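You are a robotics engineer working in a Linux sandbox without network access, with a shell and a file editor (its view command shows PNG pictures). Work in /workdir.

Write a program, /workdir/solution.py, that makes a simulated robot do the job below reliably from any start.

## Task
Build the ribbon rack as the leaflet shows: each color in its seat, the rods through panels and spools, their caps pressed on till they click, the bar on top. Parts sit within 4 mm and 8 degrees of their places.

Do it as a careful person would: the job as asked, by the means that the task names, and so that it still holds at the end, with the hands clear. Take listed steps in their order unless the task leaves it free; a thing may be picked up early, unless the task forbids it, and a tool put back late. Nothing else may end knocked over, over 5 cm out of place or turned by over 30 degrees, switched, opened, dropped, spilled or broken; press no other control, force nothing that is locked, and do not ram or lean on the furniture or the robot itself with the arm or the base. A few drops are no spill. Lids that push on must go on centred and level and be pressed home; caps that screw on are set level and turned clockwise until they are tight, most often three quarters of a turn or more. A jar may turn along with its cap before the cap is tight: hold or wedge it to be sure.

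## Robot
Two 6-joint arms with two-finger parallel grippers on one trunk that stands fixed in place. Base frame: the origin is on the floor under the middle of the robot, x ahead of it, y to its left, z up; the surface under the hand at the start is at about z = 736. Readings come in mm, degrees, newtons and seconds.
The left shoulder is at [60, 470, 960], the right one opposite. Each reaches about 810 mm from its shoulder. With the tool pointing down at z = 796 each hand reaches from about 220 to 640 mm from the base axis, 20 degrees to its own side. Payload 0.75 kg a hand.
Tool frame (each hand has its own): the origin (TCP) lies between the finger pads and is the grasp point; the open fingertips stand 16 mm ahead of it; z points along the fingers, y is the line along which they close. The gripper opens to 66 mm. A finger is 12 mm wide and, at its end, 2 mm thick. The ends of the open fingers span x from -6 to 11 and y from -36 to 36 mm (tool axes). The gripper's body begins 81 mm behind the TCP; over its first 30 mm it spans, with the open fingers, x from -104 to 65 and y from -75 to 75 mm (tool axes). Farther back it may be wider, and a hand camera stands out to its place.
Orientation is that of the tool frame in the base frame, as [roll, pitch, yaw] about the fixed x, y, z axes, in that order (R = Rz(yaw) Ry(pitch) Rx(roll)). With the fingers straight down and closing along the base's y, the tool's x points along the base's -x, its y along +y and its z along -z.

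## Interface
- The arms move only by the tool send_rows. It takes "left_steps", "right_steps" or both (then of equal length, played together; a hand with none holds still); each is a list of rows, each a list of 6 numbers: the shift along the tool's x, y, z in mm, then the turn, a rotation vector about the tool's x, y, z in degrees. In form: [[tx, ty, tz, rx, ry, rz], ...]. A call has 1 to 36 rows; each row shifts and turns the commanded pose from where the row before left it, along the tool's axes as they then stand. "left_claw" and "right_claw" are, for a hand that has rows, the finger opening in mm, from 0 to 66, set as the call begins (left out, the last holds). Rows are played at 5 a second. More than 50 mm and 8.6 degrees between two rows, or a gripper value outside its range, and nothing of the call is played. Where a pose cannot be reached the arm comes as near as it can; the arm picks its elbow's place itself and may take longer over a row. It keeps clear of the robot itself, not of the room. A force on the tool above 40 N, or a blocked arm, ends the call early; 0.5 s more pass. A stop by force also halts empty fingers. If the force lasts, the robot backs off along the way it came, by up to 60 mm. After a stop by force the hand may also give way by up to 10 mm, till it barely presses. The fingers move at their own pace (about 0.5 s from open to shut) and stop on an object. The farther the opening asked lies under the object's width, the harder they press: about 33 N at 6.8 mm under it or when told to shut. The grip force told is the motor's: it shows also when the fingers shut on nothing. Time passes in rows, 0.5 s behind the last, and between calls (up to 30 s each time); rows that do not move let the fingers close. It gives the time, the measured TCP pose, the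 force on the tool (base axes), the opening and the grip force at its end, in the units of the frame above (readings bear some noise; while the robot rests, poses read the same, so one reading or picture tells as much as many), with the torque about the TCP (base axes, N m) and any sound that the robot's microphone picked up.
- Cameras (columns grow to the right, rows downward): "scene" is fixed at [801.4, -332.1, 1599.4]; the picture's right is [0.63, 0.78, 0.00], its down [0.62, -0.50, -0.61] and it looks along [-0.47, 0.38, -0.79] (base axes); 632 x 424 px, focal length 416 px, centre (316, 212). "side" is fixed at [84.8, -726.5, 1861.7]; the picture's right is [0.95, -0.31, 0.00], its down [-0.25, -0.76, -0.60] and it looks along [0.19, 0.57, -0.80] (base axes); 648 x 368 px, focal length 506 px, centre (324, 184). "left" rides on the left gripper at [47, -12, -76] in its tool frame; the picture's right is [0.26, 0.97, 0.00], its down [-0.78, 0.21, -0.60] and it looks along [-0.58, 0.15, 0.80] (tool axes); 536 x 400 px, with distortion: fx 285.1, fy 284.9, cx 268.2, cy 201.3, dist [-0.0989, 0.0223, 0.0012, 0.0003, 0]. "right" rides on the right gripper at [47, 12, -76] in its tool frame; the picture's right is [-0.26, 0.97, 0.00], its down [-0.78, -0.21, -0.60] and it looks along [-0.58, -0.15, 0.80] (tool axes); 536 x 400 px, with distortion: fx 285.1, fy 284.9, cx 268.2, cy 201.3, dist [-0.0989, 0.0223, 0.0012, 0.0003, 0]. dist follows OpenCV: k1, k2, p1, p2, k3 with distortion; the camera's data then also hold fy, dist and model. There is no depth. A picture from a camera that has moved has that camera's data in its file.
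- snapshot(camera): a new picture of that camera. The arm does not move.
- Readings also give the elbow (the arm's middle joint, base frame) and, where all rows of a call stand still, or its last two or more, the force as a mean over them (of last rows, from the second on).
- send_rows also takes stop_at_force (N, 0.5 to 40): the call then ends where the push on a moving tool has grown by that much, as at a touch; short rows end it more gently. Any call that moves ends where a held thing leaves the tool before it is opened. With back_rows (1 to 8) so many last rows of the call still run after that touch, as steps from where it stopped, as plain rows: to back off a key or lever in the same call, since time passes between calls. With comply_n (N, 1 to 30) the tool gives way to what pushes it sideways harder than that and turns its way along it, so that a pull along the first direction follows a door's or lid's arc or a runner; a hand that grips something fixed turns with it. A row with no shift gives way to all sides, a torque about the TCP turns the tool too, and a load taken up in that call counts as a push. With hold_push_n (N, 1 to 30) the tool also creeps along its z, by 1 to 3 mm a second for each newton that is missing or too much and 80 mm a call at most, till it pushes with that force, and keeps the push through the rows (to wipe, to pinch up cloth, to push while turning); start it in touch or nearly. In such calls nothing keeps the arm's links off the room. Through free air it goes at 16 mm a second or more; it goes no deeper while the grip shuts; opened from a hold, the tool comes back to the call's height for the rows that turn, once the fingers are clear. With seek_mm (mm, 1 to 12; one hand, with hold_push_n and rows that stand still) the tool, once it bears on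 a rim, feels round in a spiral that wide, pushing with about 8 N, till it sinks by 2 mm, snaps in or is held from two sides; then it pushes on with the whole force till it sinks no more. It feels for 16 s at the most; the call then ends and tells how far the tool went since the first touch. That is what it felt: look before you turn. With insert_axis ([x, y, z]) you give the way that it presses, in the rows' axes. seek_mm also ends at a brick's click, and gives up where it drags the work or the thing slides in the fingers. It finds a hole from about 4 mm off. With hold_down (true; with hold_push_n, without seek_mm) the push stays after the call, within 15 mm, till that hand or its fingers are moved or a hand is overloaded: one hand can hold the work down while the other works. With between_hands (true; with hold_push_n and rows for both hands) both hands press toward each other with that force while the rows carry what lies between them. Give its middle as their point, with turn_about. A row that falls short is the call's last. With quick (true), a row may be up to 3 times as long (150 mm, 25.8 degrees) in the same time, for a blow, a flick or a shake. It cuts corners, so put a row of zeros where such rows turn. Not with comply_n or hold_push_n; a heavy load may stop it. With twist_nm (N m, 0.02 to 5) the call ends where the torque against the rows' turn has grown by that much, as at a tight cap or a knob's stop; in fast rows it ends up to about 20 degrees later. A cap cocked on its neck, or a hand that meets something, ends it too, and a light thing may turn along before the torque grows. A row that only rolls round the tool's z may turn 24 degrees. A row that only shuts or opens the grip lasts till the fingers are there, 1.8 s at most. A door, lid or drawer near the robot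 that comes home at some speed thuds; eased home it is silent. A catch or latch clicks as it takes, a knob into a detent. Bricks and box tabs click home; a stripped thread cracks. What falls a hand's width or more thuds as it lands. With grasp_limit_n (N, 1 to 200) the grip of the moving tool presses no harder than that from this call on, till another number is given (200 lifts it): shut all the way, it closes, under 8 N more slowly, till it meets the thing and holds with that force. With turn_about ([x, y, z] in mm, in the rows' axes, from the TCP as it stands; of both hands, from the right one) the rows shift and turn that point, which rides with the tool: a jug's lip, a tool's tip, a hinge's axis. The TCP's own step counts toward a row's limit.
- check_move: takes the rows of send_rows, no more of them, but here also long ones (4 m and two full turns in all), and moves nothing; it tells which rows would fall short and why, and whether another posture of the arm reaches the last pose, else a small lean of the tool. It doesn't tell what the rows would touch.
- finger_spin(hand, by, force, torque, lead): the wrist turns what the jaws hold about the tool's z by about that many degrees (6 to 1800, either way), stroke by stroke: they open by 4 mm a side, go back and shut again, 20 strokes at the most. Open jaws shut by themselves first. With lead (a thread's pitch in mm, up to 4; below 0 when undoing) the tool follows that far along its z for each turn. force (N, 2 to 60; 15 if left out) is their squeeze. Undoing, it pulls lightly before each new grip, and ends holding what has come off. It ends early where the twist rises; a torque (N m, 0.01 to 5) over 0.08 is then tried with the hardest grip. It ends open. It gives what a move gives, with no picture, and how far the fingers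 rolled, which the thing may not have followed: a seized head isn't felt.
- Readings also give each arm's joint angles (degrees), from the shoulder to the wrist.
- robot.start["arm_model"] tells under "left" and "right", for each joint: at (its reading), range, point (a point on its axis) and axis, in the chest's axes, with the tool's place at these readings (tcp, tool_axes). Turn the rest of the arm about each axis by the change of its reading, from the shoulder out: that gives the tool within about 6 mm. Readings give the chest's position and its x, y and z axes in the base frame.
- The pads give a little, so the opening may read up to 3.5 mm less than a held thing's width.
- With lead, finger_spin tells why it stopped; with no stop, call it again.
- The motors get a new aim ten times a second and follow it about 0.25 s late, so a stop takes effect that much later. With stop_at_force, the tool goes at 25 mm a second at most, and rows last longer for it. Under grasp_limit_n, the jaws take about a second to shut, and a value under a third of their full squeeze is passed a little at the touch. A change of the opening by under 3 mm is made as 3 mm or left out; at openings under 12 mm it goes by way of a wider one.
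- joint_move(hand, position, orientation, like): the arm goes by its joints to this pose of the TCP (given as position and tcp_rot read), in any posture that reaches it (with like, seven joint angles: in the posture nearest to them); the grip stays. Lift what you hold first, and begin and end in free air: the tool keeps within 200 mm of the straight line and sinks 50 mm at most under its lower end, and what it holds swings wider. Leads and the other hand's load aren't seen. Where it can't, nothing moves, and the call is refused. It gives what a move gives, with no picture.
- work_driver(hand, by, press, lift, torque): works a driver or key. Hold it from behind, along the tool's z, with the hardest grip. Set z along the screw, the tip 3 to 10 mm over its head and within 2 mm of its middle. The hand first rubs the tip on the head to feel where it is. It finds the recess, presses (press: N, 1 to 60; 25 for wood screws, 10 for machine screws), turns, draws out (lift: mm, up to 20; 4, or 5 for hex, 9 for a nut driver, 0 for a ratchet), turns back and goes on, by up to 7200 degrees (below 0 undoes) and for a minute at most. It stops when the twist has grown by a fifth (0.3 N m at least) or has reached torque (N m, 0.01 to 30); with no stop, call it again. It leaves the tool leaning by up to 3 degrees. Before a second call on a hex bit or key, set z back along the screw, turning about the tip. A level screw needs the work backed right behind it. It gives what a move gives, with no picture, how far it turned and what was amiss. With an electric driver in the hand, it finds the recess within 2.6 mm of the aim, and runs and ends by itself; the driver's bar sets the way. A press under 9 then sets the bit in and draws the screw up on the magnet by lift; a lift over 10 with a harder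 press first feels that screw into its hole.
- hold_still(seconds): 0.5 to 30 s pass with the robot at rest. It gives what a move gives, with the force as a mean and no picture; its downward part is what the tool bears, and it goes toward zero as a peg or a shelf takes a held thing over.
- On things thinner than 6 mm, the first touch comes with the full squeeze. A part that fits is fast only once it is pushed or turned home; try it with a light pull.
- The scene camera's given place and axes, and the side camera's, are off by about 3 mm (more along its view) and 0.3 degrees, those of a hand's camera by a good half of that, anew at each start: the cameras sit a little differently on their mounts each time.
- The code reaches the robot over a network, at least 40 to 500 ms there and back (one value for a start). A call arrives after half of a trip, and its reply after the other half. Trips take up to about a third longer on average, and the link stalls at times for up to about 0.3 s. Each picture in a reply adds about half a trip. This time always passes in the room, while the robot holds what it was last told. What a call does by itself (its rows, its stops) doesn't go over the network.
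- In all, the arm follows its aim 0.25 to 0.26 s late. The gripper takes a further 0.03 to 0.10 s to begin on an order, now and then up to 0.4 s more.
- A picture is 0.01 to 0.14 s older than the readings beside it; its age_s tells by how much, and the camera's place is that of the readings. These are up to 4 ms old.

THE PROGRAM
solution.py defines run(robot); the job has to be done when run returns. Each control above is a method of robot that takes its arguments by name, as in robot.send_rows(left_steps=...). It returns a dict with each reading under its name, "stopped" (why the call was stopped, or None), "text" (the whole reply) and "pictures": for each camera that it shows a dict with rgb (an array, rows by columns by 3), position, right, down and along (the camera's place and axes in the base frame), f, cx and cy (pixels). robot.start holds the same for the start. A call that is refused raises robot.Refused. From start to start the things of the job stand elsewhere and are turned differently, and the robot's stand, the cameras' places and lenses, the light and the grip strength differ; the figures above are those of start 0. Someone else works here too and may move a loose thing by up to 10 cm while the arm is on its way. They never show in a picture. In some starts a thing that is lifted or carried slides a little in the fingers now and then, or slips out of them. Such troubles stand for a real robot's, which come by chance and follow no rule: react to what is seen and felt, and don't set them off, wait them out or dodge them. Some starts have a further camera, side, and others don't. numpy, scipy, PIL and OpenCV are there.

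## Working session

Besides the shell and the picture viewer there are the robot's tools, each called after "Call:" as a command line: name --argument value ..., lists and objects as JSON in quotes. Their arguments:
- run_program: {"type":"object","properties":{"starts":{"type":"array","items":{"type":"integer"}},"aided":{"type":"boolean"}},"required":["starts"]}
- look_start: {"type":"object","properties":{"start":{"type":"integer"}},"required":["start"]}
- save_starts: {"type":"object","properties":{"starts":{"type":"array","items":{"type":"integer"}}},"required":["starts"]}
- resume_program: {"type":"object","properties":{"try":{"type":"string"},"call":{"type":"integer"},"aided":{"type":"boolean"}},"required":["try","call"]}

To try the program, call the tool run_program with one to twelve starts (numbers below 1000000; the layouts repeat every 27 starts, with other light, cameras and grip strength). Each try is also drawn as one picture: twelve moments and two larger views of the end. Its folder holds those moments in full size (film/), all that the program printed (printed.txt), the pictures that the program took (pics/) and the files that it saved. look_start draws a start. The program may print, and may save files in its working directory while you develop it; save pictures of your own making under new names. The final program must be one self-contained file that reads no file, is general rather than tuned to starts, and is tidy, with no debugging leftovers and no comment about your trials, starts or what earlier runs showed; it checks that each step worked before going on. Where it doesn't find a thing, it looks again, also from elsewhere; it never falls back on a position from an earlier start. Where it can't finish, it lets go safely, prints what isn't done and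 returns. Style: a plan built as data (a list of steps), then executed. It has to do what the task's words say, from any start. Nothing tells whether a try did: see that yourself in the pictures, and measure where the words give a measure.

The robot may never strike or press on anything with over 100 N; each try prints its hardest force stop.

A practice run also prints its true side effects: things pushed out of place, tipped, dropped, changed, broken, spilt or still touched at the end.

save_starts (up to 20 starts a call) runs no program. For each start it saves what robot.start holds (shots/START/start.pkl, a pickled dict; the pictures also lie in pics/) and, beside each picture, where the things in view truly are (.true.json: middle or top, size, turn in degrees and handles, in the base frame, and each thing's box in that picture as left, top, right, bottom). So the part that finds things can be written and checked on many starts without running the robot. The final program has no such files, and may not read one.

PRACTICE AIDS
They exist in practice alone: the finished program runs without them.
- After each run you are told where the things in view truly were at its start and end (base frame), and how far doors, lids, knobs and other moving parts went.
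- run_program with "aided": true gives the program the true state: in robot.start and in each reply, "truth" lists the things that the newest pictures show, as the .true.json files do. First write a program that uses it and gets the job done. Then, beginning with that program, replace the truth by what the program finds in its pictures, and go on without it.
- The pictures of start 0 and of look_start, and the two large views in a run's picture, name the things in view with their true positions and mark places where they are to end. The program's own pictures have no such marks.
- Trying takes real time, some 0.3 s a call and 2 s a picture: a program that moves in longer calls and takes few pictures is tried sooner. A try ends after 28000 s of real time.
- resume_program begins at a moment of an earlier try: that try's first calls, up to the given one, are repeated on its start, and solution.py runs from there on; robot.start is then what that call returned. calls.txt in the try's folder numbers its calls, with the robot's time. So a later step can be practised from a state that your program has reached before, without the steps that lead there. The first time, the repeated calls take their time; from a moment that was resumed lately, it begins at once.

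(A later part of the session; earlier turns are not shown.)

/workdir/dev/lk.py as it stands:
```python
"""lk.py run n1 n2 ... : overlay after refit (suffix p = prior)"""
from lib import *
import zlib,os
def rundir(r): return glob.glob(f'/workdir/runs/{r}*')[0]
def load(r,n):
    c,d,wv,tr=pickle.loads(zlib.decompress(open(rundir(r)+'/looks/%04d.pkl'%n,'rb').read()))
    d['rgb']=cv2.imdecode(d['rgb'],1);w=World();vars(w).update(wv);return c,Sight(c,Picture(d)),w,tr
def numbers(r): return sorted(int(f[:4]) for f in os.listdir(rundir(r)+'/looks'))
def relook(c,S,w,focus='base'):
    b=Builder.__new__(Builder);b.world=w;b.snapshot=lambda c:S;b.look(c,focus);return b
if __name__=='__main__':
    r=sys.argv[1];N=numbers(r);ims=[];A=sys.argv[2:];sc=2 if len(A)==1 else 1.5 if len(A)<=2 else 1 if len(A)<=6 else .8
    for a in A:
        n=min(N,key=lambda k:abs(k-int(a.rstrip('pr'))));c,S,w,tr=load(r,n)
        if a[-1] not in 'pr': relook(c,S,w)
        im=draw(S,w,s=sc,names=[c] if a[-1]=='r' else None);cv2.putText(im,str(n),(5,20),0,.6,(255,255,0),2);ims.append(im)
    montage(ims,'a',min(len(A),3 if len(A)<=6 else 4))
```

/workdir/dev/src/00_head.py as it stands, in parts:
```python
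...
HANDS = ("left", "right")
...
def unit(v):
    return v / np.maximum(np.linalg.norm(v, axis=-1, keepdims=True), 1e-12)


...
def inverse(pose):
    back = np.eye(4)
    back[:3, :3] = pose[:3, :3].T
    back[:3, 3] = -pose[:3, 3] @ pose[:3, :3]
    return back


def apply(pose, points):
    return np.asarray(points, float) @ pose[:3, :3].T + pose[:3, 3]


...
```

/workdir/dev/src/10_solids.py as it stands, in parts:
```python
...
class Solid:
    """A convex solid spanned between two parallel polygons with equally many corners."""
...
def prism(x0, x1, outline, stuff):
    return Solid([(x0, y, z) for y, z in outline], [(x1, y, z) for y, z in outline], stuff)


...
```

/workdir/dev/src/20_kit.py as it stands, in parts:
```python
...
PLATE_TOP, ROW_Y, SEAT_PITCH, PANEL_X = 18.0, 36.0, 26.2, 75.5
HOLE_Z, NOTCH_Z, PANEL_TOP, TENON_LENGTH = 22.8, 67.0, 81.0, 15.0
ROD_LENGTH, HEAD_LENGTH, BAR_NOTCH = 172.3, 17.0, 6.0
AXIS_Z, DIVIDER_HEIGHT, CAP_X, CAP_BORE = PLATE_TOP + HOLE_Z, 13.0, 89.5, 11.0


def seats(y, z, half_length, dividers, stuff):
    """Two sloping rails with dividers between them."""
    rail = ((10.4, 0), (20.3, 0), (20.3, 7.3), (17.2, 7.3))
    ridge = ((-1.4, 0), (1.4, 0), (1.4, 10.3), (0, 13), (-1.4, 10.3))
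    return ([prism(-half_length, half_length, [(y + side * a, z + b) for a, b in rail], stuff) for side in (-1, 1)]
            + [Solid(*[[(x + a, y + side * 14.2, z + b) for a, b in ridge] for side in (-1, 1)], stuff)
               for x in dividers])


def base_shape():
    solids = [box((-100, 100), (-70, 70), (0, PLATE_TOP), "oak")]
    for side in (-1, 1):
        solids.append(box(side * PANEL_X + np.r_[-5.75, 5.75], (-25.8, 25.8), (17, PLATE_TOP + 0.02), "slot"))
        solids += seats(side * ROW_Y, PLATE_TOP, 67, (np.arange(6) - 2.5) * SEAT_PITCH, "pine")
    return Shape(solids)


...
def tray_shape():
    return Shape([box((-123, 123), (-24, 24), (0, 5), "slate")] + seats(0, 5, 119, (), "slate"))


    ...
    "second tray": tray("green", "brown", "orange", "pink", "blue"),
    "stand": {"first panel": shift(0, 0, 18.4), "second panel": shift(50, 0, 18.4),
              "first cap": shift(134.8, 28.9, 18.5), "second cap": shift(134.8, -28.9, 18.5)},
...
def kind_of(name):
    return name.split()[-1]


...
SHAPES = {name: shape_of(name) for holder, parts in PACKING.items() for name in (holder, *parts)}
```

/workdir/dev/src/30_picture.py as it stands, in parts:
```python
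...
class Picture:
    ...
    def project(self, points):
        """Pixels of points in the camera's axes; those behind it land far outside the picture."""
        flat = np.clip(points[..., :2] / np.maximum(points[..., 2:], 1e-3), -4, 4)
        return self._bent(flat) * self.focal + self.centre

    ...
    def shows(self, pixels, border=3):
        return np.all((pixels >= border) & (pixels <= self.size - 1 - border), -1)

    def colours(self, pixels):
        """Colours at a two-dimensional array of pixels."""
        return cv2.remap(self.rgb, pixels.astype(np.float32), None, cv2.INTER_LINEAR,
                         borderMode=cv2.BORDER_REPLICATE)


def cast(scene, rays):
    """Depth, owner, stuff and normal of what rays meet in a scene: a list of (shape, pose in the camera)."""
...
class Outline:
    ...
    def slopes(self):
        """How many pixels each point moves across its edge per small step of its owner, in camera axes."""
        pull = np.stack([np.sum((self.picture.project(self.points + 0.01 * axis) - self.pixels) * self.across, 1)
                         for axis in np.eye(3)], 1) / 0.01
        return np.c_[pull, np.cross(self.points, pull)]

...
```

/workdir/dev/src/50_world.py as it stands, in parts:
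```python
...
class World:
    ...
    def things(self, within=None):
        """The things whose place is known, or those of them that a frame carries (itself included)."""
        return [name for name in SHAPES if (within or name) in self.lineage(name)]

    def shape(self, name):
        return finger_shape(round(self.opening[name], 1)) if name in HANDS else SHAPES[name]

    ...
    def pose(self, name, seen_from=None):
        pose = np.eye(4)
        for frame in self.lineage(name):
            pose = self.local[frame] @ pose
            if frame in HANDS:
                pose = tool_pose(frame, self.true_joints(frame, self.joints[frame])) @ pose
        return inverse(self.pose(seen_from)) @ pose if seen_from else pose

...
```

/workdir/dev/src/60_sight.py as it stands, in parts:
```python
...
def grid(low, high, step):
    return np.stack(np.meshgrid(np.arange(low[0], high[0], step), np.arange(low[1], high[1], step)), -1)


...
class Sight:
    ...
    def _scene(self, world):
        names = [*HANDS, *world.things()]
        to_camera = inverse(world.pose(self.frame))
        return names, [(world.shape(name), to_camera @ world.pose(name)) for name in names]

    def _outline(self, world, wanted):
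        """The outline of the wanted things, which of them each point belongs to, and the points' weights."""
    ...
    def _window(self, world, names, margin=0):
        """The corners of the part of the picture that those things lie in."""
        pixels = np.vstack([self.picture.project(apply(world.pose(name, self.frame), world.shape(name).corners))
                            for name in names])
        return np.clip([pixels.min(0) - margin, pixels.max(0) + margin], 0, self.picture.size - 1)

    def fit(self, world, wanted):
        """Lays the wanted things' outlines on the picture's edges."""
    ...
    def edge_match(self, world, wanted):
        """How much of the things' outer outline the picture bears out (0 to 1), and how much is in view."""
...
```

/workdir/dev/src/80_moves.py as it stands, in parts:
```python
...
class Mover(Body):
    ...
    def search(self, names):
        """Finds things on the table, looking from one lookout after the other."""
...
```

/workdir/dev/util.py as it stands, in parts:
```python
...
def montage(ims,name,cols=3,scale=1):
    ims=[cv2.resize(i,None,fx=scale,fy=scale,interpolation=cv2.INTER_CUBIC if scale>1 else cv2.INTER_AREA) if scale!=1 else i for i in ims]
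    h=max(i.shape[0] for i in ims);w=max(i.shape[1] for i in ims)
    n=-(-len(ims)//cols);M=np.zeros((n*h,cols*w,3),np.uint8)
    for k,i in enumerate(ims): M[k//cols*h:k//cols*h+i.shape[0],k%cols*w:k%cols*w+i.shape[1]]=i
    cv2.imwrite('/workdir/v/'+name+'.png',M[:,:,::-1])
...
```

```bash
cd /workdir/runs; grep search 018_start4/log.txt; grep -h "seated\|END" 018_start[025]/log.txt
```

```text
[8] search stand 0 [0.66 0.63 0.15 0.14 0.1  0.07] scene camera
[8] search second tray 0 [0.48 0.44 0.39 0.17 0.13 0.04] right camera
[8] search base 0 [0.79 0.78 0.58 0.57 0.02 0.01] side camera
[8] search cradle 0 [0.45 0.37 0.35 0.28 0.01 0.01] left camera
[8] search first tray 0 [0.17 0.13 0.06 0.06 0.03 0.02] side camera
[8] search bar 0 [0.63 0.61 0.56 0.54 0.08 0.08] side camera
[14] search first tray 1 [0.1  0.04 0.03 0.02 0.02 0.01] left camera
[20] search first tray 2 [0.2  0.09 0.09 0.08 0.07 0.02] side camera
[26] search first tray 3 [0.21 0.08 0.07 0.06 0.02 0.01] side camera
[32] search first tray 4 [0.1  0.08 0.04 0.03 0.03 0.03] scene camera
[38] search first tray 5 [0.14 0.1  0.08 0.08 0.03 0.01] side camera
[44] search first tray 6 [0.22 0.14 0.09 0.02 0.02 0.01] side camera
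    self.search(["stand", "second tray", "base", "cradle", "first tray", "bar"])
  File "solution.py", line 1238, in search
[40] seated purple spool [-0.43  0.42  0.98] (0.70 0.94) (0.90 0.98)
[70] seated pink spool [-0.65 -0.65  1.49] (0.73 0.95) (0.97 0.97)
[90] seated teal spool [-1.13 -1.07  1.9 ] (0.79 0.88) (0.54 1.00)
[110] seated brown spool [-0.79  0.54  1.61] (0.94 1.00) (0.73 0.00)
[131] seated black spool [ 0.24 -0.02  1.15] (0.69 0.81) (0.73 1.00)
[151] seated red spool [-0.54 -0.44  1.24] (0.72 0.94) (0.94 0.00)
[173] seated orange spool [-0.33 -0.65  1.08] (0.46 0.92) (0.75 0.99)
[195] seated yellow spool [-0.98  0.41  2.05] (0.69 0.89) (0.78 0.00)
[217] seated green spool [0.23 0.   0.68] (0.77 0.92) (0.89 0.00)
[236] seated blue spool [-0.42 -0.03  0.59] (0.85 0.95) (0.90 0.00)
[276] END real 617
[40] seated purple spool [ 0.22 -0.39  1.17] (0.72 0.92) (0.80 1.00)
[61] seated pink spool [ 0.37 -0.05  1.98] (0.81 0.95) (0.97 1.00)
[82] seated teal spool [-0.78 -0.5   2.86] (0.74 0.74) (0.40 1.00)
[102] seated brown spool [ 0.24 -0.79  1.01] (0.64 0.92) (0.88 1.00)
[123] seated black spool [-0.75 -0.42  0.55] (0.63 1.00) (0.71 0.90)
[143] seated black spool [-0.53  0.71  0.82] (0.79 0.93) (0.62 1.00)
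[163] seated red spool [-0.19  0.63  0.93] (0.64 0.92) (0.89 0.00)
[183] seated orange spool [-0.03 -0.12  1.2 ] (0.60 0.93) (0.85 0.00)
[204] seated yellow spool [0.21 0.45 1.53] (0.94 1.00) (0.64 0.00)
[226] seated green spool [-0.18 -0.77  0.42] (0.71 0.94) (0.94 0.00)
[245] seated blue spool [-0.07 -0.4   0.42] (0.85 0.93) (0.92 0.00)
[298] END real 659
[40] seated purple spool [0.28 0.29 1.28] (0.67 0.98) (0.91 0.97)
[61] seated pink spool [-0.37 -0.66  0.15] (0.76 1.00) (1.00 1.00)
[81] seated pink spool [-0.45 -0.75  1.37] (0.80 0.74) (0.97 0.90)
[100] seated teal spool [ 0.65 -0.56  1.17] (0.77 0.81) (0.49 1.00)
[119] seated brown spool [0.22 0.22 1.57] (0.80 0.60) (0.72 1.00)
[139] seated black spool [-0.04 -0.77  1.03] (0.59 0.70) (0.75 1.00)
[158] seated red spool [-0.37  0.08  0.63] (0.81 0.93) (0.94 0.00)
[177] seated orange spool [-0.    0.47  0.31] (0.74 0.54) (0.80 0.00)
[197] seated yellow spool [-0.26  0.36  1.35] (0.56 0.90) (0.76 0.00)
[217] seated green spool [ 0.03 -0.91  0.89] (0.69 0.77) (0.80 0.00)
[238] seated blue spool [-0.96 -0.66  0.89] (0.88 1.00) (0.98 0.00)
[288] END real 651
```

```bash
cd /workdir/dev; export OMP_NUM_THREADS=1 OPENBLAS_NUM_THREADS=1; python lk.py 018_start0 246 248 252 246r 248r 275 >/dev/null
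```

```text
(no output)
```

View /workdir/v/a.png

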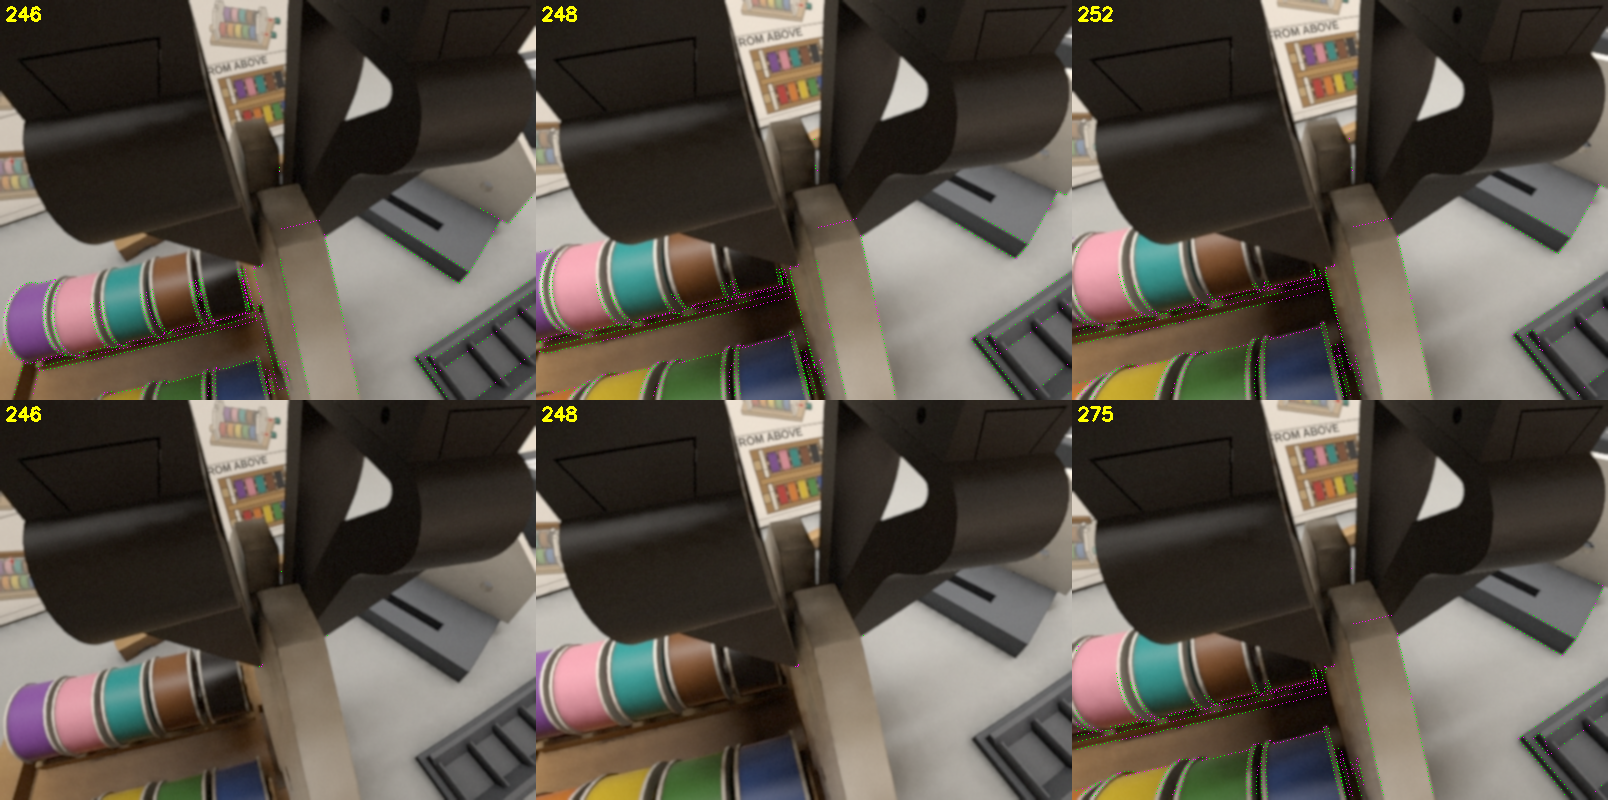

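```bash
cd /workdir/dev; export OMP_NUM_THREADS=1 OPENBLAS_NUM_THREADS=1; python lk.py 018_start0 219 238 >/dev/null
```

```text
(no output)
```

View /workdir/v/a.png

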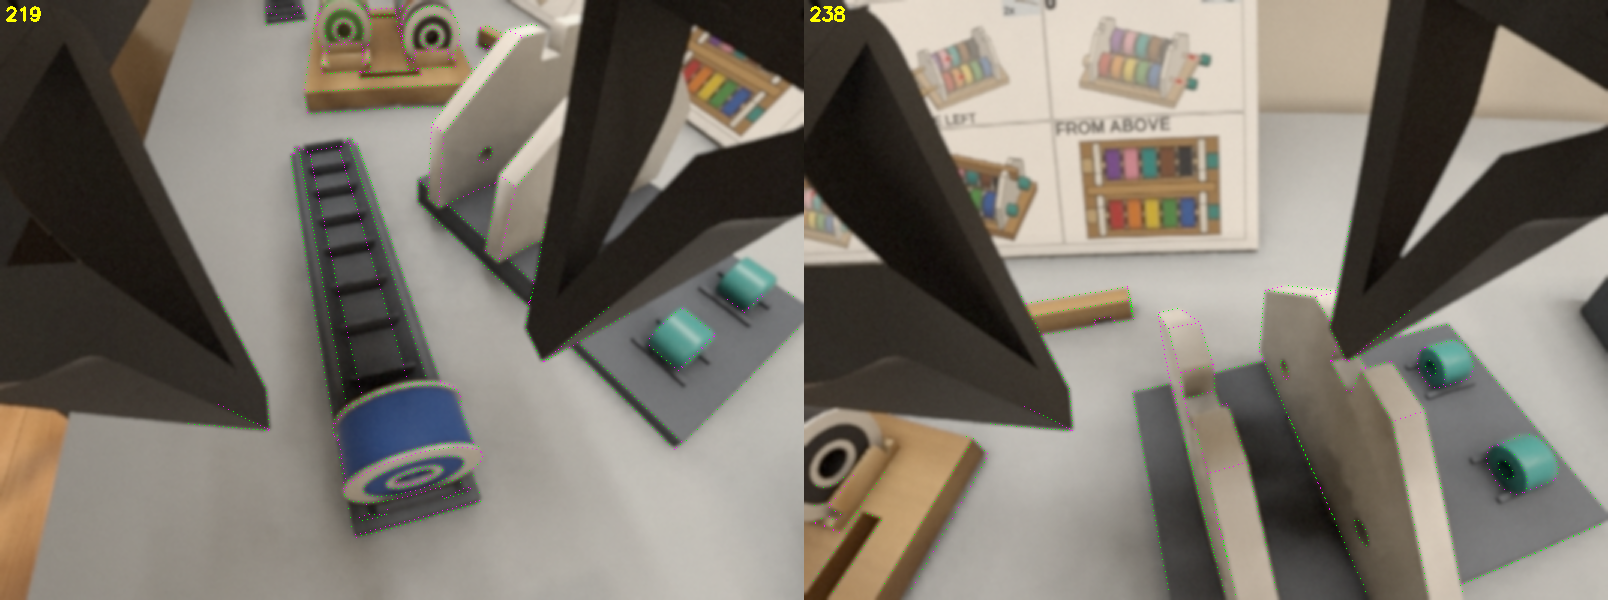

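```bash
cd /workdir/dev; export OMP_NUM_THREADS=1 OPENBLAS_NUM_THREADS=1; cat > ortho.py <<'E'
from lk import *
def ortho(S,w,name,plane,lo,hi,res=8):
    g=grid(lo,hi,1/res)[::-1];P=plane(g)
    T=w.pose(name,S.frame);pc=apply(T,P);u=S.picture.project(pc)
    return S.picture.colours(u),S.picture.shows(u)
def gridlines(im,lo,hi,res,step=10):
    for x in range(int(np.ceil(lo[0]/step))*step,int(hi[0]),step):
        X_=int((x-lo[0])*res);im[::6,X_]=(0,255,255);cv2.putText(im,str(x),(X_+2,12),0,.4,(0,255,255))
    for y in range(int(np.ceil(lo[1]/step))*step,int(hi[1]),step):
        Y_=im.shape[0]-1-int((y-lo[1])*res);im[Y_,::6]=(0,255,255);cv2.putText(im,str(y),(2,Y_-2),0,.4,(0,255,255))
    return im
if __name__=='__main__':
    C=[]
    for r in ('018_start0','018_start2','018_start5'):
        for n in numbers(r):
            c,S,w,tr=load(r,n)
            if c not in HANDS: continue
            for name in ('first panel','second panel'):
                if w.parent.get(name)!='stand': continue
                e=w.pose(S.frame,name)[:3,3];u=S.picture.project(apply(w.pose(name,S.frame),SHAPES[name].corners))
                C.append((S.picture.shows(u).mean()**2*abs(e[0])/np.linalg.norm(e-(0,0,50))**2,r,n,name,np.sign(e[0])))
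    C.sort(reverse=True);ims=[]
    for q,r,n,name,sg in C[:60]:
        c,S,w,tr=load(r,n);S.fit(w,w.things('stand'));m=S.edge_match(w,[name])
        if m[1]<.75: continue
        print(q,r,n,name,sg,m)
        im,ok=ortho(S,w,name,lambda g:np.insert(g,0,5*sg,axis=-1),(-75,-5),(75,90),5)
        ims.append(gridlines(im.astype(np.uint8),(-75,-5),(75,90),5))
        if len(ims)==4: break
    montage(ims,'a',2)
E
python ortho.py
```

```text
0.0036357275415973386 018_start0 131 first panel -1.0 (np.float64(0.5513801918525274), 0.9371859296482412)
0.003634955397384647 018_start0 121 first panel -1.0 (np.float64(0.6014611165987036), 0.9296116504854369)
0.003454731143178444 018_start5 139 first panel -1.0 (np.float64(0.48159975907590635), 0.7735368956743003)
0.003408595002992663 018_start5 207 first panel -1.0 (np.float64(0.41864804413114265), 0.8857142857142857)
```

View /workdir/v/a.png

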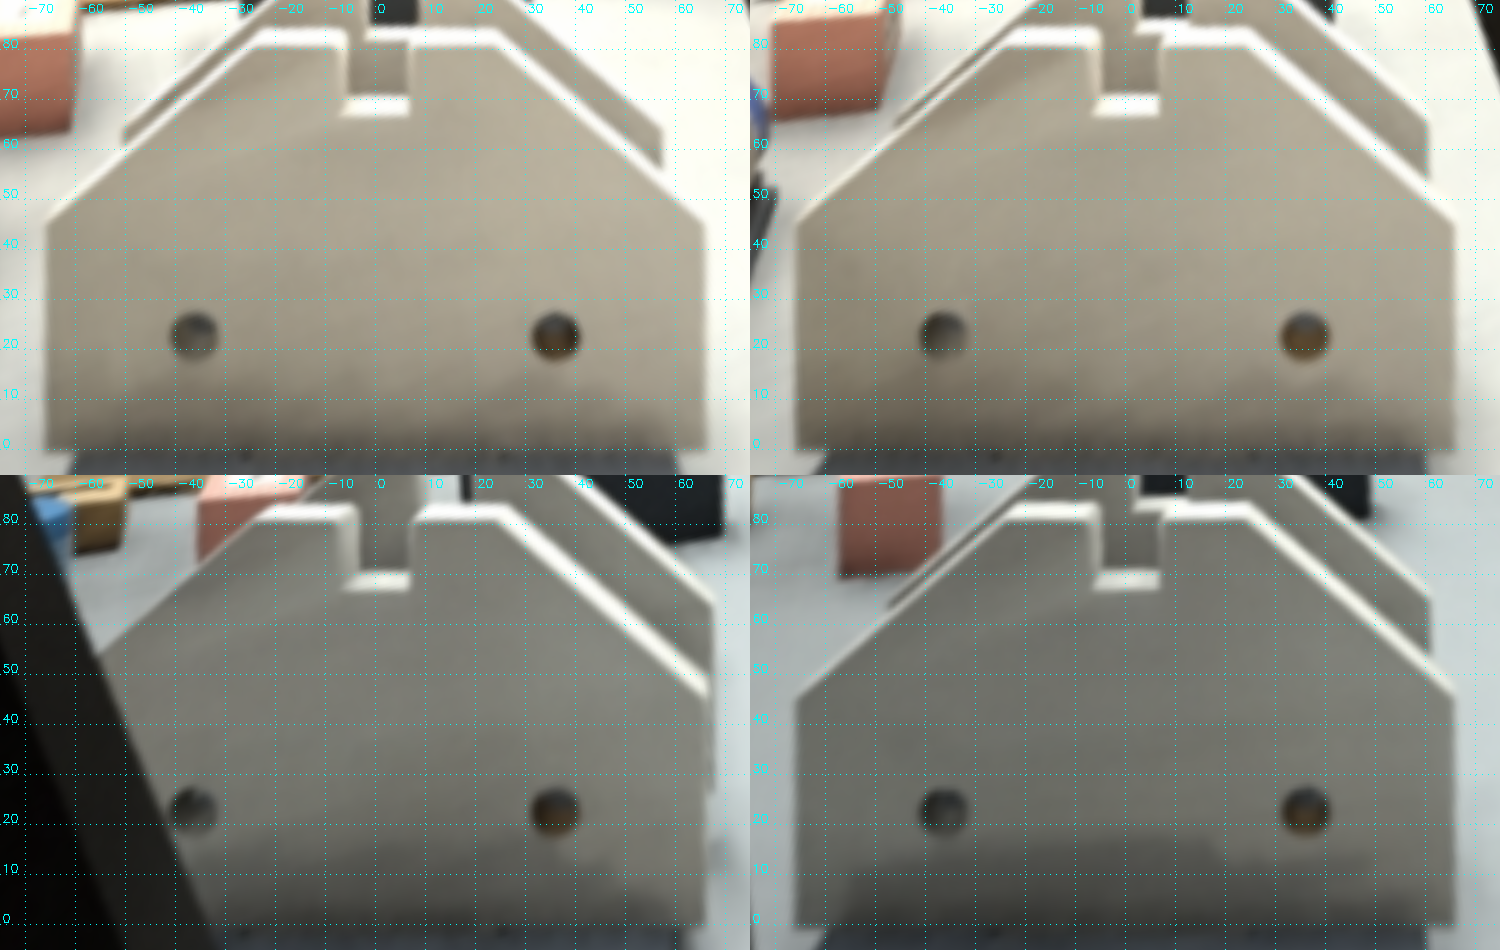

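```bash
cd /workdir/dev; export OMP_NUM_THREADS=1 OPENBLAS_NUM_THREADS=1
python - <<'E'
p='src/20_kit.py';s=open(p).read()
s=s.replace('seats(0, 5, 119, (), "slate")','seats(0, 5, 119, 9, "slate")').replace('seats(side * ROW_Y, PLATE_TOP, 67, (np.arange(6) - 2.5) * SEAT_PITCH, "pine")','seats(side * ROW_Y, PLATE_TOP, 67, 5, "pine")')
s=s.replace('def seats(y, z, half_length, dividers, stuff):','def seats(y, z, half_length, count, stuff):').replace('for x in dividers])','for x in (np.arange(count + 1) - count / 2) * SEAT_PITCH])')
open(p,'w').write(s)
E
python lk.py 018_start0 219 225 >/dev/null
```

```text
(no output)
```

View /workdir/v/a.png

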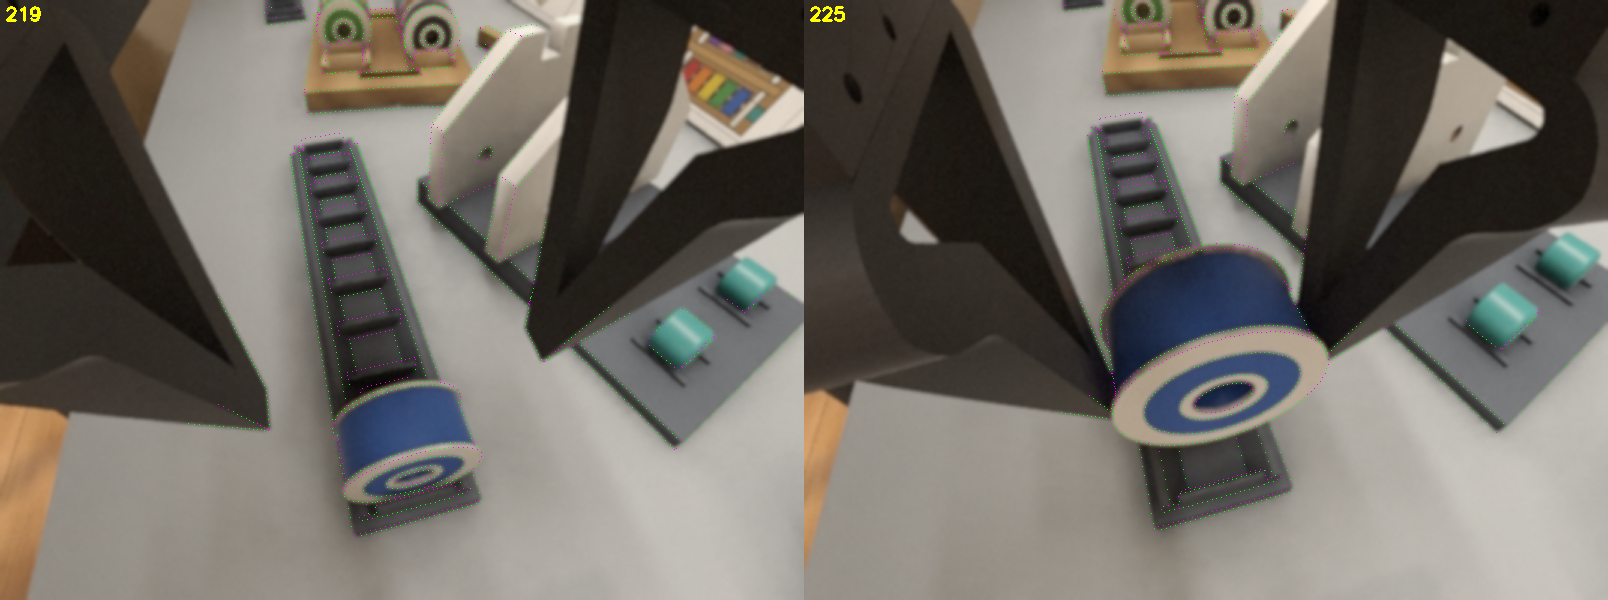

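```bash
cd /workdir/dev; export OMP_NUM_THREADS=1 OPENBLAS_NUM_THREADS=1; cat > edges.py <<'E'
"""edges.py kind stride runs... : where the model's edges really lie"""
from lk import *
kind=sys.argv[1];D=collections.defaultdict(list)
for r in sys.argv[3:]:
    for n in numbers(r)[::int(sys.argv[2])]:
        c,S,w,tr=load(r,n)
        if c not in HANDS: continue
        for name in w.things():
            if kind_of(name)!=kind or np.linalg.norm(w.pose(name,S.frame)[:3,3])>260 or w.pose(name,S.frame)[2,3]<30: continue
            if np.ptp(S._window(w,[name]),axis=0).min()<20: continue
            S.fit(w,w.things(name));o,m,wt=S._outline(w,[name])
            if len(m)<30: continue
            T=w.pose(name,S.frame);P=apply(inverse(T),o.points);t=o.tangents@T[:3,:3];sl=o.slopes()[:,:3]@T[:3,:3];off,wo=o.search(12)
            for p,tt,s,of,w_ in zip(P,t,sl,off,wo):
                sg=np.array([np.sign(p[0]) if kind in('base','tray','panel','bar') else 1,np.sign(p[1]),1]);p=p*sg;s=s*sg;tt=tt*sg
                ax=np.abs(tt).argmax();tt=tt*np.sign(tt[ax]);q=p-tt*p[ax]/tt[ax]
                D[(ax,bool(abs(tt[ax])<.999),*np.round(q+1e-4,1))].append(np.r_[np.delete(s,ax),of,w_])
G=grid((-3.5,-3.5),(3.6,3.6),.1).reshape(-1,2).astype(np.float32)
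for k in sorted(D):
    A=np.array(D[k],np.float32)
    if len(A)<60: continue
    n=len(A);A=A[::1+len(A)//500]
    pred=G@A[:,:2].T;sc=(A[:,6:]*np.exp(-.5*((A[:,2:6]-pred[:,:,None])/.7)**2)).sum(2).mean(1)
    b=(sc-.002*np.sum(G**2,1)).argmax();sv=np.linalg.svd(unit(A[:,:2]),compute_uv=0)
    print('xyz'[k[0]]+'/'*k[1],np.array(k[2:]),'->',np.array(k[2:])+np.insert(G[b],k[0],0),'n',n,'score %.2f from %.2f'%(sc[b],sc[len(G)//2]),'cond %.2f'%(sv[1]/sv[0]))
E
(python edges.py tray 1 018_start0 018_start5 > /tmp/tray.txt &  python edges.py base 1 018_start0 018_start2 > /tmp/base.txt; wait); cat /tmp/tray.txt; echo; cat /tmp/base.txt
```

```text
x [ 0.  10.4  5. ] -> [ 0.  10.4  5.3] n 4185 score 0.40 from 0.38 cond 0.38
x [ 0.  17.2 12.3] -> [ 0.  17.3 12.4] n 6053 score 0.50 from 0.49 cond 0.32
x [ 0.  20.3  5. ] -> [ 0.  20.4  5.4] n 1777 score 0.42 from 0.40 cond 0.15
x [ 0.  20.3 12.3] -> [ 0.  20.3 12.2] n 2527 score 0.58 from 0.58 cond 0.48
x [ 0. 24.  0.] -> [ 0.  24.  -0.2] n 2283 score 0.84 from 0.83 cond 0.19
x [ 0. 24.  5.] -> [ 0.  23.9  5.2] n 6770 score 0.73 from 0.73 cond 0.26
y [11.7  0.   5. ] -> [10.7  0.   6.7] n 291 score 0.41 from 0.34 cond 0.13
y [11.7  0.  15.3] -> [14.1  0.  12.4] n 415 score 0.29 from 0.10 cond 0.19
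y [13.1  0.  18. ] -> [12.   0.  14.5] n 1234 score 0.17 from 0.07 cond 0.61
y [14.5  0.   5. ] -> [15.3  0.   5.7] n 560 score 0.32 from 0.21 cond 0.22
y [14.5  0.  15.3] -> [14.3  0.  14.7] n 110 score 0.44 from 0.39 cond 0.21
y [37.9  0.   5. ] -> [37.1  0.   5.2] n 398 score 0.33 from 0.25 cond 0.30
y [37.9  0.  15.3] -> [39.2  0.  12.5] n 266 score 0.39 from 0.16 cond 0.22
y [39.3  0.  18. ] -> [40.2  0.  15.8] n 923 score 0.17 from 0.06 cond 0.61
y [40.7  0.   5. ] -> [40.5  0.   6.2] n 259 score 0.42 from 0.17 cond 0.17
y [40.7  0.  15.3] -> [39.2  0.  11.8] n 179 score 0.29 from 0.19 cond 0.14
y [64.1  0.   5. ] -> [64.4  0.   5.5] n 195 score 0.42 from 0.26 cond 0.33
y [64.1  0.  15.3] -> [66.3  0.  13.7] n 597 score 0.37 from 0.18 cond 0.12
y [65.5  0.  18. ] -> [66.4  0.  14.5] n 1055 score 0.23 from 0.15 cond 0.49
y [66.9  0.   5. ] -> [67.2  0.   5.4] n 505 score 0.38 from 0.32 cond 0.17
y [66.9  0.  15.3] -> [65.1  0.  14.2] n 350 score 0.32 from 0.21 cond 0.15
y [90.3  0.   5. ] -> [88.9  0.   5.6] n 544 score 0.44 from 0.25 cond 0.35
y [90.3  0.  15.3] -> [90.   0.  12.1] n 170 score 0.43 from 0.27 cond 0.19
y [91.7  0.  18. ] -> [89.6  0.  14.5] n 818 score 0.29 from 0.09 cond 0.39
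y [93.1  0.  15.3] -> [90.   0.  12.7] n 301 score 0.40 from 0.04 cond 0.15
y [116.5   0.    5. ] -> [116.    0.    5.8] n 225 score 0.47 from 0.40 cond 0.30
y [116.5   0.   15.3] -> [116.9   0.   16.3] n 411 score 0.29 from 0.26 cond 0.21
y [117.9   0.   18. ] -> [116.8   0.   14.5] n 744 score 0.42 from 0.09 cond 0.56
y [119.   0.   5.] -> [119.    0.    4.8] n 140 score 0.35 from 0.35 cond 0.08
y [119.    0.   12.3] -> [119.1   0.   12.2] n 127 score 0.40 from 0.39 cond 0.59
y [119.3   0.    5. ] -> [119.1   0.    4.6] n 359 score 0.41 from 0.39 cond 0.09
y [119.3   0.   15.3] -> [116.9   0.   14.1] n 164 score 0.47 from 0.43 cond 0.17
y [123.   0.   0.] -> [122.9   0.   -0.5] n 601 score 0.74 from 0.73 cond 0.08
y [123.   0.   5.] -> [122.9   0.    5.1] n 945 score 0.49 from 0.48 cond 0.32
z [11.7 14.2  0. ] -> [10.7 17.2  0. ] n 193 score 0.16 from 0.10 cond 0.54
z [14.5 14.2  0. ] -> [14.2 17.3  0. ] n 221 score 0.16 from 0.09 cond 0.55
z [37.9 14.2  0. ] -> [39.1 17.3  0. ] n 195 score 0.19 from 0.10 cond 0.60
z [40.7 14.2  0. ] -> [39.2 17.3  0. ] n 130 score 0.15 from 0.06 cond 0.72
z [64.1 14.2  0. ] -> [64.9 17.4  0. ] n 149 score 0.25 from 0.14 cond 0.58
z [66.9 14.2  0. ] -> [68.3 17.2  0. ] n 145 score 0.18 from 0.07 cond 0.81
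z [90.3 14.2  0. ] -> [90.6 17.3  0. ] n 171 score 0.20 from 0.11 cond 0.50
z [116.5  14.2   0. ] -> [116.1  17.5   0. ] n 121 score 0.13 from 0.07 cond 0.45
z [119.   20.3   0. ] -> [119.1  20.3   0. ] n 86 score 0.24 from 0.24 cond 0.57
z [119.3  14.2   0. ] -> [119.2  14.    0. ] n 90 score 0.13 from 0.12 cond 0.66
z [123.  24.   0.] -> [122.8  23.7   0. ] n 81 score 0.58 from 0.41 cond 0.55
z/ [ 3.8 14.2  0. ] -> [ 7.3 17.1  0. ] n 127 score 0.17 from 0.03 cond 0.53
z/ [22.4 14.2  0. ] -> [20.1 17.1  0. ] n 149 score 0.19 from 0.03 cond 0.37
z/ [30.  14.2  0. ] -> [31.2 17.1  0. ] n 128 score 0.23 from 0.04 cond 0.48
z/ [48.6 14.2  0. ] -> [46.  17.1  0. ] n 90 score 0.16 from 0.04 cond 0.52
z/ [56.2 14.2  0. ] -> [57.2 17.1  0. ] n 110 score 0.24 from 0.03 cond 0.47
z/ [74.8 14.2  0. ] -> [72.8 17.2  0. ] n 127 score 0.23 from 0.05 cond 0.39
z/ [82.4 14.2  0. ] -> [84.3 17.1  0. ] n 134 score 0.27 from 0.03 cond 0.22
z/ [108.6  14.2   0. ] -> [110.5  13.9   0. ] n 106 score 0.03 from 0.01 cond 0.46
z/ [119.    5.7   0. ] -> [119.1   5.8   0. ] n 142 score 0.25 from 0.24 cond 0.59
z/ [127.2  14.2   0. ] -> [124.6  17.1   0. ] n 71 score 0.18 from 0.09 cond 0.52

x [ 0.  15.7 18. ] -> [ 0.  15.8 18.2] n 4583 score 0.39 from 0.37 cond 0.22
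x [ 0.  15.7 25.3] -> [ 0.  15.7 25.4] n 6060 score 0.41 from 0.41 cond 0.36
x [ 0.  18.8 25.3] -> [ 0.  15.8 25.3] n 5278 score 0.44 from 0.37 cond 0.38
x [ 0.  25.6 18. ] -> [ 0.  25.7 18.1] n 2564 score 0.17 from 0.16 cond 0.34
x [ 0.  25.8 18. ] -> [ 0.  25.8 17.8] n 717 score 0.69 from 0.68 cond 0.38
x [ 0.  46.4 18. ] -> [ 0.  46.3 18. ] n 1962 score 0.20 from 0.20 cond 0.26
x [ 0.  53.2 25.3] -> [ 0.  53.3 25.4] n 2901 score 0.51 from 0.48 cond 0.31
x [ 0.  56.3 18. ] -> [ 0.  56.3 18.2] n 1193 score 0.31 from 0.30 cond 0.20
x [ 0.  56.3 25.3] -> [ 0.  56.4 25.1] n 3270 score 0.47 from 0.46 cond 0.32
x [ 0. 70.  0.] -> [ 0.  69.8 -0.2] n 857 score 0.62 from 0.61 cond 0.27
x [ 0. 70. 18.] -> [ 0.  70.  17.9] n 5691 score 0.75 from 0.74 cond 0.31
y [11.7  0.  18. ] -> [11.6  0.  18.1] n 586 score 0.40 from 0.39 cond 0.25
y [11.7  0.  28.3] -> [11.7  0.  28.3] n 545 score 0.31 from 0.31 cond 0.15
y [13.1  0.  31. ] -> [13.7  0.  32.3] n 1557 score 0.34 from 0.23 cond 0.42
y [14.5  0.  18. ] -> [14.7  0.  18.2] n 318 score 0.38 from 0.35 cond 0.25
y [14.5  0.  28.3] -> [12.5  0.  31.8] n 757 score 0.34 from 0.20 cond 0.17
y [37.9  0.  18. ] -> [37.9  0.  17.9] n 653 score 0.40 from 0.40 cond 0.23
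y [37.9  0.  28.3] -> [38.7  0.  31.7] n 284 score 0.46 from 0.20 cond 0.27
y [39.3  0.  31. ] -> [38.9  0.  31.8] n 1537 score 0.42 from 0.35 cond 0.48
y [40.7  0.  18. ] -> [41.   0.  18.3] n 362 score 0.34 from 0.31 cond 0.17
y [40.7  0.  28.3] -> [39.1  0.  31.2] n 842 score 0.39 from 0.23 cond 0.16
y [64.1  0.  18. ] -> [64.   0.  18.2] n 726 score 0.42 from 0.42 cond 0.25
y [64.1  0.  28.3] -> [64.8  0.  31.8] n 1208 score 0.45 from 0.34 cond 0.17
y [65.5  0.  31. ] -> [64.9  0.  32.1] n 2332 score 0.42 from 0.23 cond 0.50
y [66.9  0.  18. ] -> [67.1  0.  18.2] n 1022 score 0.24 from 0.22 cond 0.16
y [66.9  0.  28.3] -> [65.   0.  31.8] n 594 score 0.33 from 0.22 cond 0.22
y [67.  0. 18.] -> [69.7  0.  17.5] n 804 score 0.28 from 0.26 cond 0.15
y [67.   0.  25.3] -> [67.   0.  25.3] n 541 score 0.30 from 0.30 cond 0.51
y [69.8  0.  18. ] -> [69.8  0.  18. ] n 2305 score 0.71 from 0.71 cond 0.45
y [81.3  0.  18. ] -> [81.3  0.  18. ] n 2232 score 0.86 from 0.86 cond 0.48
y [100.   0.   0.] -> [100.    0.    1.5] n 469 score 0.41 from 0.37 cond 0.12
y [100.   0.  18.] -> [100.   0.  18.] n 3975 score 0.69 from 0.69 cond 0.40
z [11.7 21.8  0. ] -> [11.5 22.   0. ] n 131 score 0.26 from 0.25 cond 0.75
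z [11.7 50.2  0. ] -> [11.6 50.1  0. ] n 102 score 0.28 from 0.28 cond 0.64
z [14.5 21.8  0. ] -> [14.8 22.1  0. ] n 112 score 0.24 from 0.22 cond 0.71
z [14.5 50.2  0. ] -> [14.5 50.1  0. ] n 71 score 0.23 from 0.22 cond 0.60
z [37.9 21.8  0. ] -> [38. 22.  0.] n 187 score 0.23 from 0.21 cond 0.66
z [37.9 50.2  0. ] -> [37.8 50.1  0. ] n 137 score 0.27 from 0.26 cond 0.51
z [40.7 21.8  0. ] -> [41.  22.1  0. ] n 153 score 0.27 from 0.22 cond 0.60
z [40.7 50.2  0. ] -> [40.9 50.1  0. ] n 78 score 0.23 from 0.22 cond 0.60
z [64.1 21.8  0. ] -> [67.  21.9  0. ] n 277 score 0.23 from 0.17 cond 0.75
z [64.1 50.2  0. ] -> [64.  50.1  0. ] n 162 score 0.32 from 0.32 cond 0.42
z [66.9 21.8  0. ] -> [67.  21.9  0. ] n 251 score 0.33 from 0.32 cond 0.90
z [66.9 50.2  0. ] -> [67.  50.1  0. ] n 115 score 0.25 from 0.24 cond 0.73
z [67.  15.7  0. ] -> [66.9 15.8  0. ] n 359 score 0.27 from 0.26 cond 0.75
z [67.  56.3  0. ] -> [67.  56.2  0. ] n 194 score 0.20 from 0.19 cond 0.63
z [100.  70.   0.] -> [100.  70.   0.] n 171 score 0.67 from 0.67 cond 0.83
z/ [-3.  21.8  0. ] -> [-3.8 21.9  0. ] n 113 score 0.18 from 0.15 cond 0.49
z/ [-3.  50.2  0. ] -> [-3.6 50.3  0. ] n 96 score 0.16 from 0.14 cond 0.41
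z/ [23.2 21.8  0. ] -> [26.7 18.8  0. ] n 117 score 0.28 from 0.16 cond 0.40
z/ [23.2 50.2  0. ] -> [22.3 50.2  0. ] n 91 score 0.17 from 0.14 cond 0.42
z/ [29.2 21.8  0. ] -> [30. 22.  0.] n 84 score 0.17 from 0.13 cond 0.51
z/ [29.2 50.2  0. ] -> [28.7 50.4  0. ] n 79 score 0.14 from 0.12 cond 0.49
z/ [49.4 21.8  0. ] -> [48.6 21.8  0. ] n 185 score 0.25 from 0.22 cond 0.70
z/ [49.4 50.2  0. ] -> [48.4 50.1  0. ] n 131 score 0.19 from 0.17 cond 0.63
z/ [55.4 21.8  0. ] -> [56.2 22.   0. ] n 90 score 0.21 from 0.15 cond 0.55
z/ [55.4 50.2  0. ] -> [56.3 50.2  0. ] n 76 score 0.18 from 0.16 cond 0.59
z/ [67.  29.6  0. ] -> [67.  30.6  0. ] n 310 score 0.15 from 0.14 cond 0.37
z/ [67.  42.4  0. ] -> [67.  42.2  0. ] n 369 score 0.25 from 0.24 cond 0.61
z/ [81.6 21.8  0. ] -> [82.4 21.9  0. ] n 175 score 0.28 from 0.16 cond 0.63
z/ [81.6 50.2  0. ] -> [82.7 50.1  0. ] n 126 score 0.22 from 0.14 cond 0.54
```

```bash
cd /workdir/dev; export OMP_NUM_THREADS=1 OPENBLAS_NUM_THREADS=1
python - <<'E'
p='src/20_kit.py';s=open(p).read()
a=s.index('def seats(');b=s.index('def base_shape')
s=s[:a]+'''def seats(y, z, count, height, stuff):
    """Two sloping rails with dividers between them."""
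    rail, end = ((10.4, 0), (20.3, 0), (20.3, 7.3), (17.2, 7.3)), count * SEAT_PITCH / 2 + 1.4
    ridge = ((-1.5, 0), (1.5, 0), (1.5, height - 4), (0, height), (-1.5, height - 4))
    return ([prism(-end, end, [(y + side * a, z + b) for a, b in rail], stuff) for side in (-1, 1)]
            + [Solid(*[[(x + a, y + side * 14, z + b) for a, b in ridge] for side in (-1, 1)], stuff)
               for x in (np.arange(count + 1) - count / 2) * SEAT_PITCH])


'''+s[b:]
s=s.replace('seats(0, 5, 119, 9, "slate")','seats(0, 5, 9, 9, "slate")').replace('PLATE_TOP, 67, 5, "pine")','PLATE_TOP, 5, DIVIDER_HEIGHT, "pine")').replace('PLATE_TOP + HOLE_Z, 13.0,','PLATE_TOP + HOLE_Z, 14.0,')
open(p,'w').write(s)
E
(python edges.py tray 1 018_start0 018_start5 > /tmp/tray.txt &  python edges.py base 2 018_start0 018_start2 > /tmp/base.txt;python edges.py bar 1 018_start0 018_start2 018_start5 > /tmp/bar.txt; wait); grep '^y\|^z ' /tmp/tray.txt | awk '{print}' | cut -c1-90 | head -24; echo; grep '^y' /tmp/base.txt | head -15; cat /tmp/bar.txt
```

```text
y [11.6  0.   5. ] -> [11.8  0.   6. ] n 297 score 0.39 from 0.16 cond 0.13
y [11.6  0.  10. ] -> [14.1  0.  11.3] n 233 score 0.44 from 0.17 cond 0.11
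y [13.1  0.  14. ] -> [13.9  0.  12.6] n 1170 score 0.34 from 0.22 cond 0.59
y [14.6  0.   5. ] -> [15.2  0.   5.6] n 559 score 0.35 from 0.26 cond 0.22
y [37.8  0.   5. ] -> [37.2  0.   5.4] n 397 score 0.38 from 0.33 cond 0.30
y [37.8  0.  10. ] -> [37.9  0.   8.8] n 213 score 0.41 from 0.27 cond 0.10
y [39.3  0.  14. ] -> [38.8  0.  12.7] n 927 score 0.35 from 0.23 cond 0.61
y [40.8  0.   5. ] -> [40.1  0.   5.8] n 255 score 0.46 from 0.05 cond 0.17
y [40.8  0.  10. ] -> [39.1  0.   7.1] n 167 score 0.34 from 0.18 cond 0.05
y [64.  0.  5.] -> [64.4  0.   5.7] n 206 score 0.43 from 0.17 cond 0.34
y [64.  0. 10.] -> [66.2  0.  12.7] n 513 score 0.41 from 0.17 cond 0.08
y [65.5  0.  14. ] -> [66.2  0.  12.9] n 999 score 0.37 from 0.21 cond 0.49
y [67.  0.  5.] -> [67.2  0.   5.4] n 502 score 0.39 from 0.37 cond 0.17
y [67.  0. 10.] -> [67.5  0.   8.3] n 121 score 0.41 from 0.34 cond 0.10
y [90.2  0.   5. ] -> [88.9  0.   6. ] n 563 score 0.41 from 0.28 cond 0.37
y [91.7  0.  14. ] -> [89.8  0.  13.8] n 790 score 0.39 from 0.12 cond 0.39
y [93.2  0.  10. ] -> [89.9  0.  13.5] n 227 score 0.45 from 0.08 cond 0.09
y [116.4   0.    5. ] -> [116.    0.    6.2] n 237 score 0.50 from 0.31 cond 0.31
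y [116.4   0.   10. ] -> [119.5   0.    6.5] n 338 score 0.34 from 0.24 cond 0.09
y [117.9   0.   14. ] -> [116.9   0.   14.6] n 705 score 0.48 from 0.38 cond 0.54
y [119.3   0.    5. ] -> [118.9   0.    4.2] n 169 score 0.34 from 0.29 cond 0.08
y [119.3   0.   12.3] -> [119.2   0.   12.4] n 125 score 0.37 from 0.37 cond 0.59
y [119.4   0.    5. ] -> [119.2   0.    4.8] n 353 score 0.41 from 0.37 cond 0.09
y [119.4   0.   10. ] -> [122.6   0.    6.5] n 91 score 0.50 from 0.08 cond 0.10

y [11.6  0.  18. ] -> [11.6  0.  18. ] n 306 score 0.36 from 0.36 cond 0.25
y [11.6  0.  28. ] -> [13.7  0.  31.5] n 201 score 0.37 from 0.21 cond 0.10
y [13.1  0.  32. ] -> [13.8  0.  32.3] n 790 score 0.32 from 0.19 cond 0.42
y [14.6  0.  18. ] -> [14.7  0.  17.8] n 162 score 0.38 from 0.35 cond 0.24
y [14.6  0.  28. ] -> [12.6  0.  31.5] n 273 score 0.36 from 0.20 cond 0.11
y [37.8  0.  18. ] -> [37.8  0.  18.2] n 337 score 0.39 from 0.38 cond 0.22
y [39.3  0.  32. ] -> [39.   0.  31.8] n 790 score 0.45 from 0.29 cond 0.48
y [40.8  0.  18. ] -> [41.1  0.  18.4] n 171 score 0.38 from 0.35 cond 0.16
y [40.8  0.  28. ] -> [39.2  0.  30.6] n 263 score 0.40 from 0.17 cond 0.10
y [64.  0. 18.] -> [64.   0.  18.3] n 350 score 0.42 from 0.40 cond 0.24
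y [64.  0. 28.] -> [64.7  0.  31.2] n 375 score 0.51 from 0.41 cond 0.08
y [65.5  0.  32. ] -> [65.   0.  32.2] n 1154 score 0.43 from 0.22 cond 0.49
y [66.9  0.  18. ] -> [69.7  0.  17.4] n 315 score 0.30 from 0.27 cond 0.15
y [66.9  0.  25.3] -> [67.1  0.  25.3] n 262 score 0.30 from 0.28 cond 0.52
y [67.  0. 18.] -> [67.1  0.  18.1] n 561 score 0.25 from 0.24 cond 0.15
x [0. 6. 0.] -> [0.  5.8 0.1] n 2249 score 0.96 from 0.83 cond 0.13
x [0. 6. 6.] -> [0.  6.8 2.5] n 319 score 0.51 from 0.09 cond 0.17
x [ 0.  6. 18.] -> [ 0.   6.  17.8] n 4794 score 0.76 from 0.71 cond 0.97
y [81.7  0.   0. ] -> [82.1  0.   0.4] n 65 score 0.01 from 0.00 cond 0.29
y [94.  0. 18.] -> [94.1  0.  18. ] n 127 score 0.66 from 0.66 cond 0.48
z [69.3  6.   0. ] -> [69.7  6.   0. ] n 88 score 0.03 from 0.03 cond 0.52
z [81.7  6.   0. ] -> [81.3  6.7  0. ] n 63 score 0.07 from 0.06 cond 0.51
z [94.  6.  0.] -> [94.1  5.8  0. ] n 234 score 0.71 from 0.71 cond 0.44
```

```bash
cd /workdir/dev; export OMP_NUM_THREADS=1 OPENBLAS_NUM_THREADS=1
sed -i 's/(1.5, height - 4), (0, height), (-1.5, height - 4))/(1.5, height - 4), (0.5, height), (-0.5, height), (-1.5, height - 4))/; s/seats(0, 5, 9, 9, "slate")/seats(0, 5, 9, 7.5, "slate")/' src/20_kit.py
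cat > o2.py <<'E'
from ortho import *
C=[]
for r in ('018_start0','018_start2','018_start5'):
    for n in numbers(r):
        c,S,w,tr=load(r,n)
        if c not in HANDS or 'bar' not in w.things(): continue
        for end in (-1,1):
            e=w.pose(S.frame,'bar')[:3,3];pc=apply(w.pose('bar',S.frame),[(end*x,6.3*np.sign(e[1]),1) for x in (65,75,85)]);u=S.picture.project(pc)
            if not S.picture.shows(u).all() or (cast(S._scene(w)[1],unit(pc))[0]<np.linalg.norm(pc,axis=1)-1).any(): continue
            C.append((abs(e[1])/np.linalg.norm(e-(end*75,0,0))**2,r,n,end,np.sign(e[1])))
C.sort(reverse=True);ims=[]
for q,r,n,end,sg in C[:36:6]:
    c,S,w,tr=load(r,n);S.fit(w,['bar']);print(r,n,q)
    lo,hi=(end*75-25,-8),(end*75+25,24)
    im,ok=ortho(S,w,'bar',lambda g:np.insert(g,1,6*sg,axis=-1),lo,hi,9)
    ims.append(gridlines(im.astype(np.uint8),lo,hi,9,5))
montage(ims,'a',3)
E
python o2.py
```

```text
018_start5 135 0.004166524709773443
018_start5 33 0.0034168067187277805
018_start2 245 0.002867930813386142
018_start2 163 0.002707488955812595
018_start0 83 0.002646913902900721
018_start2 183 0.002482012820064411
```

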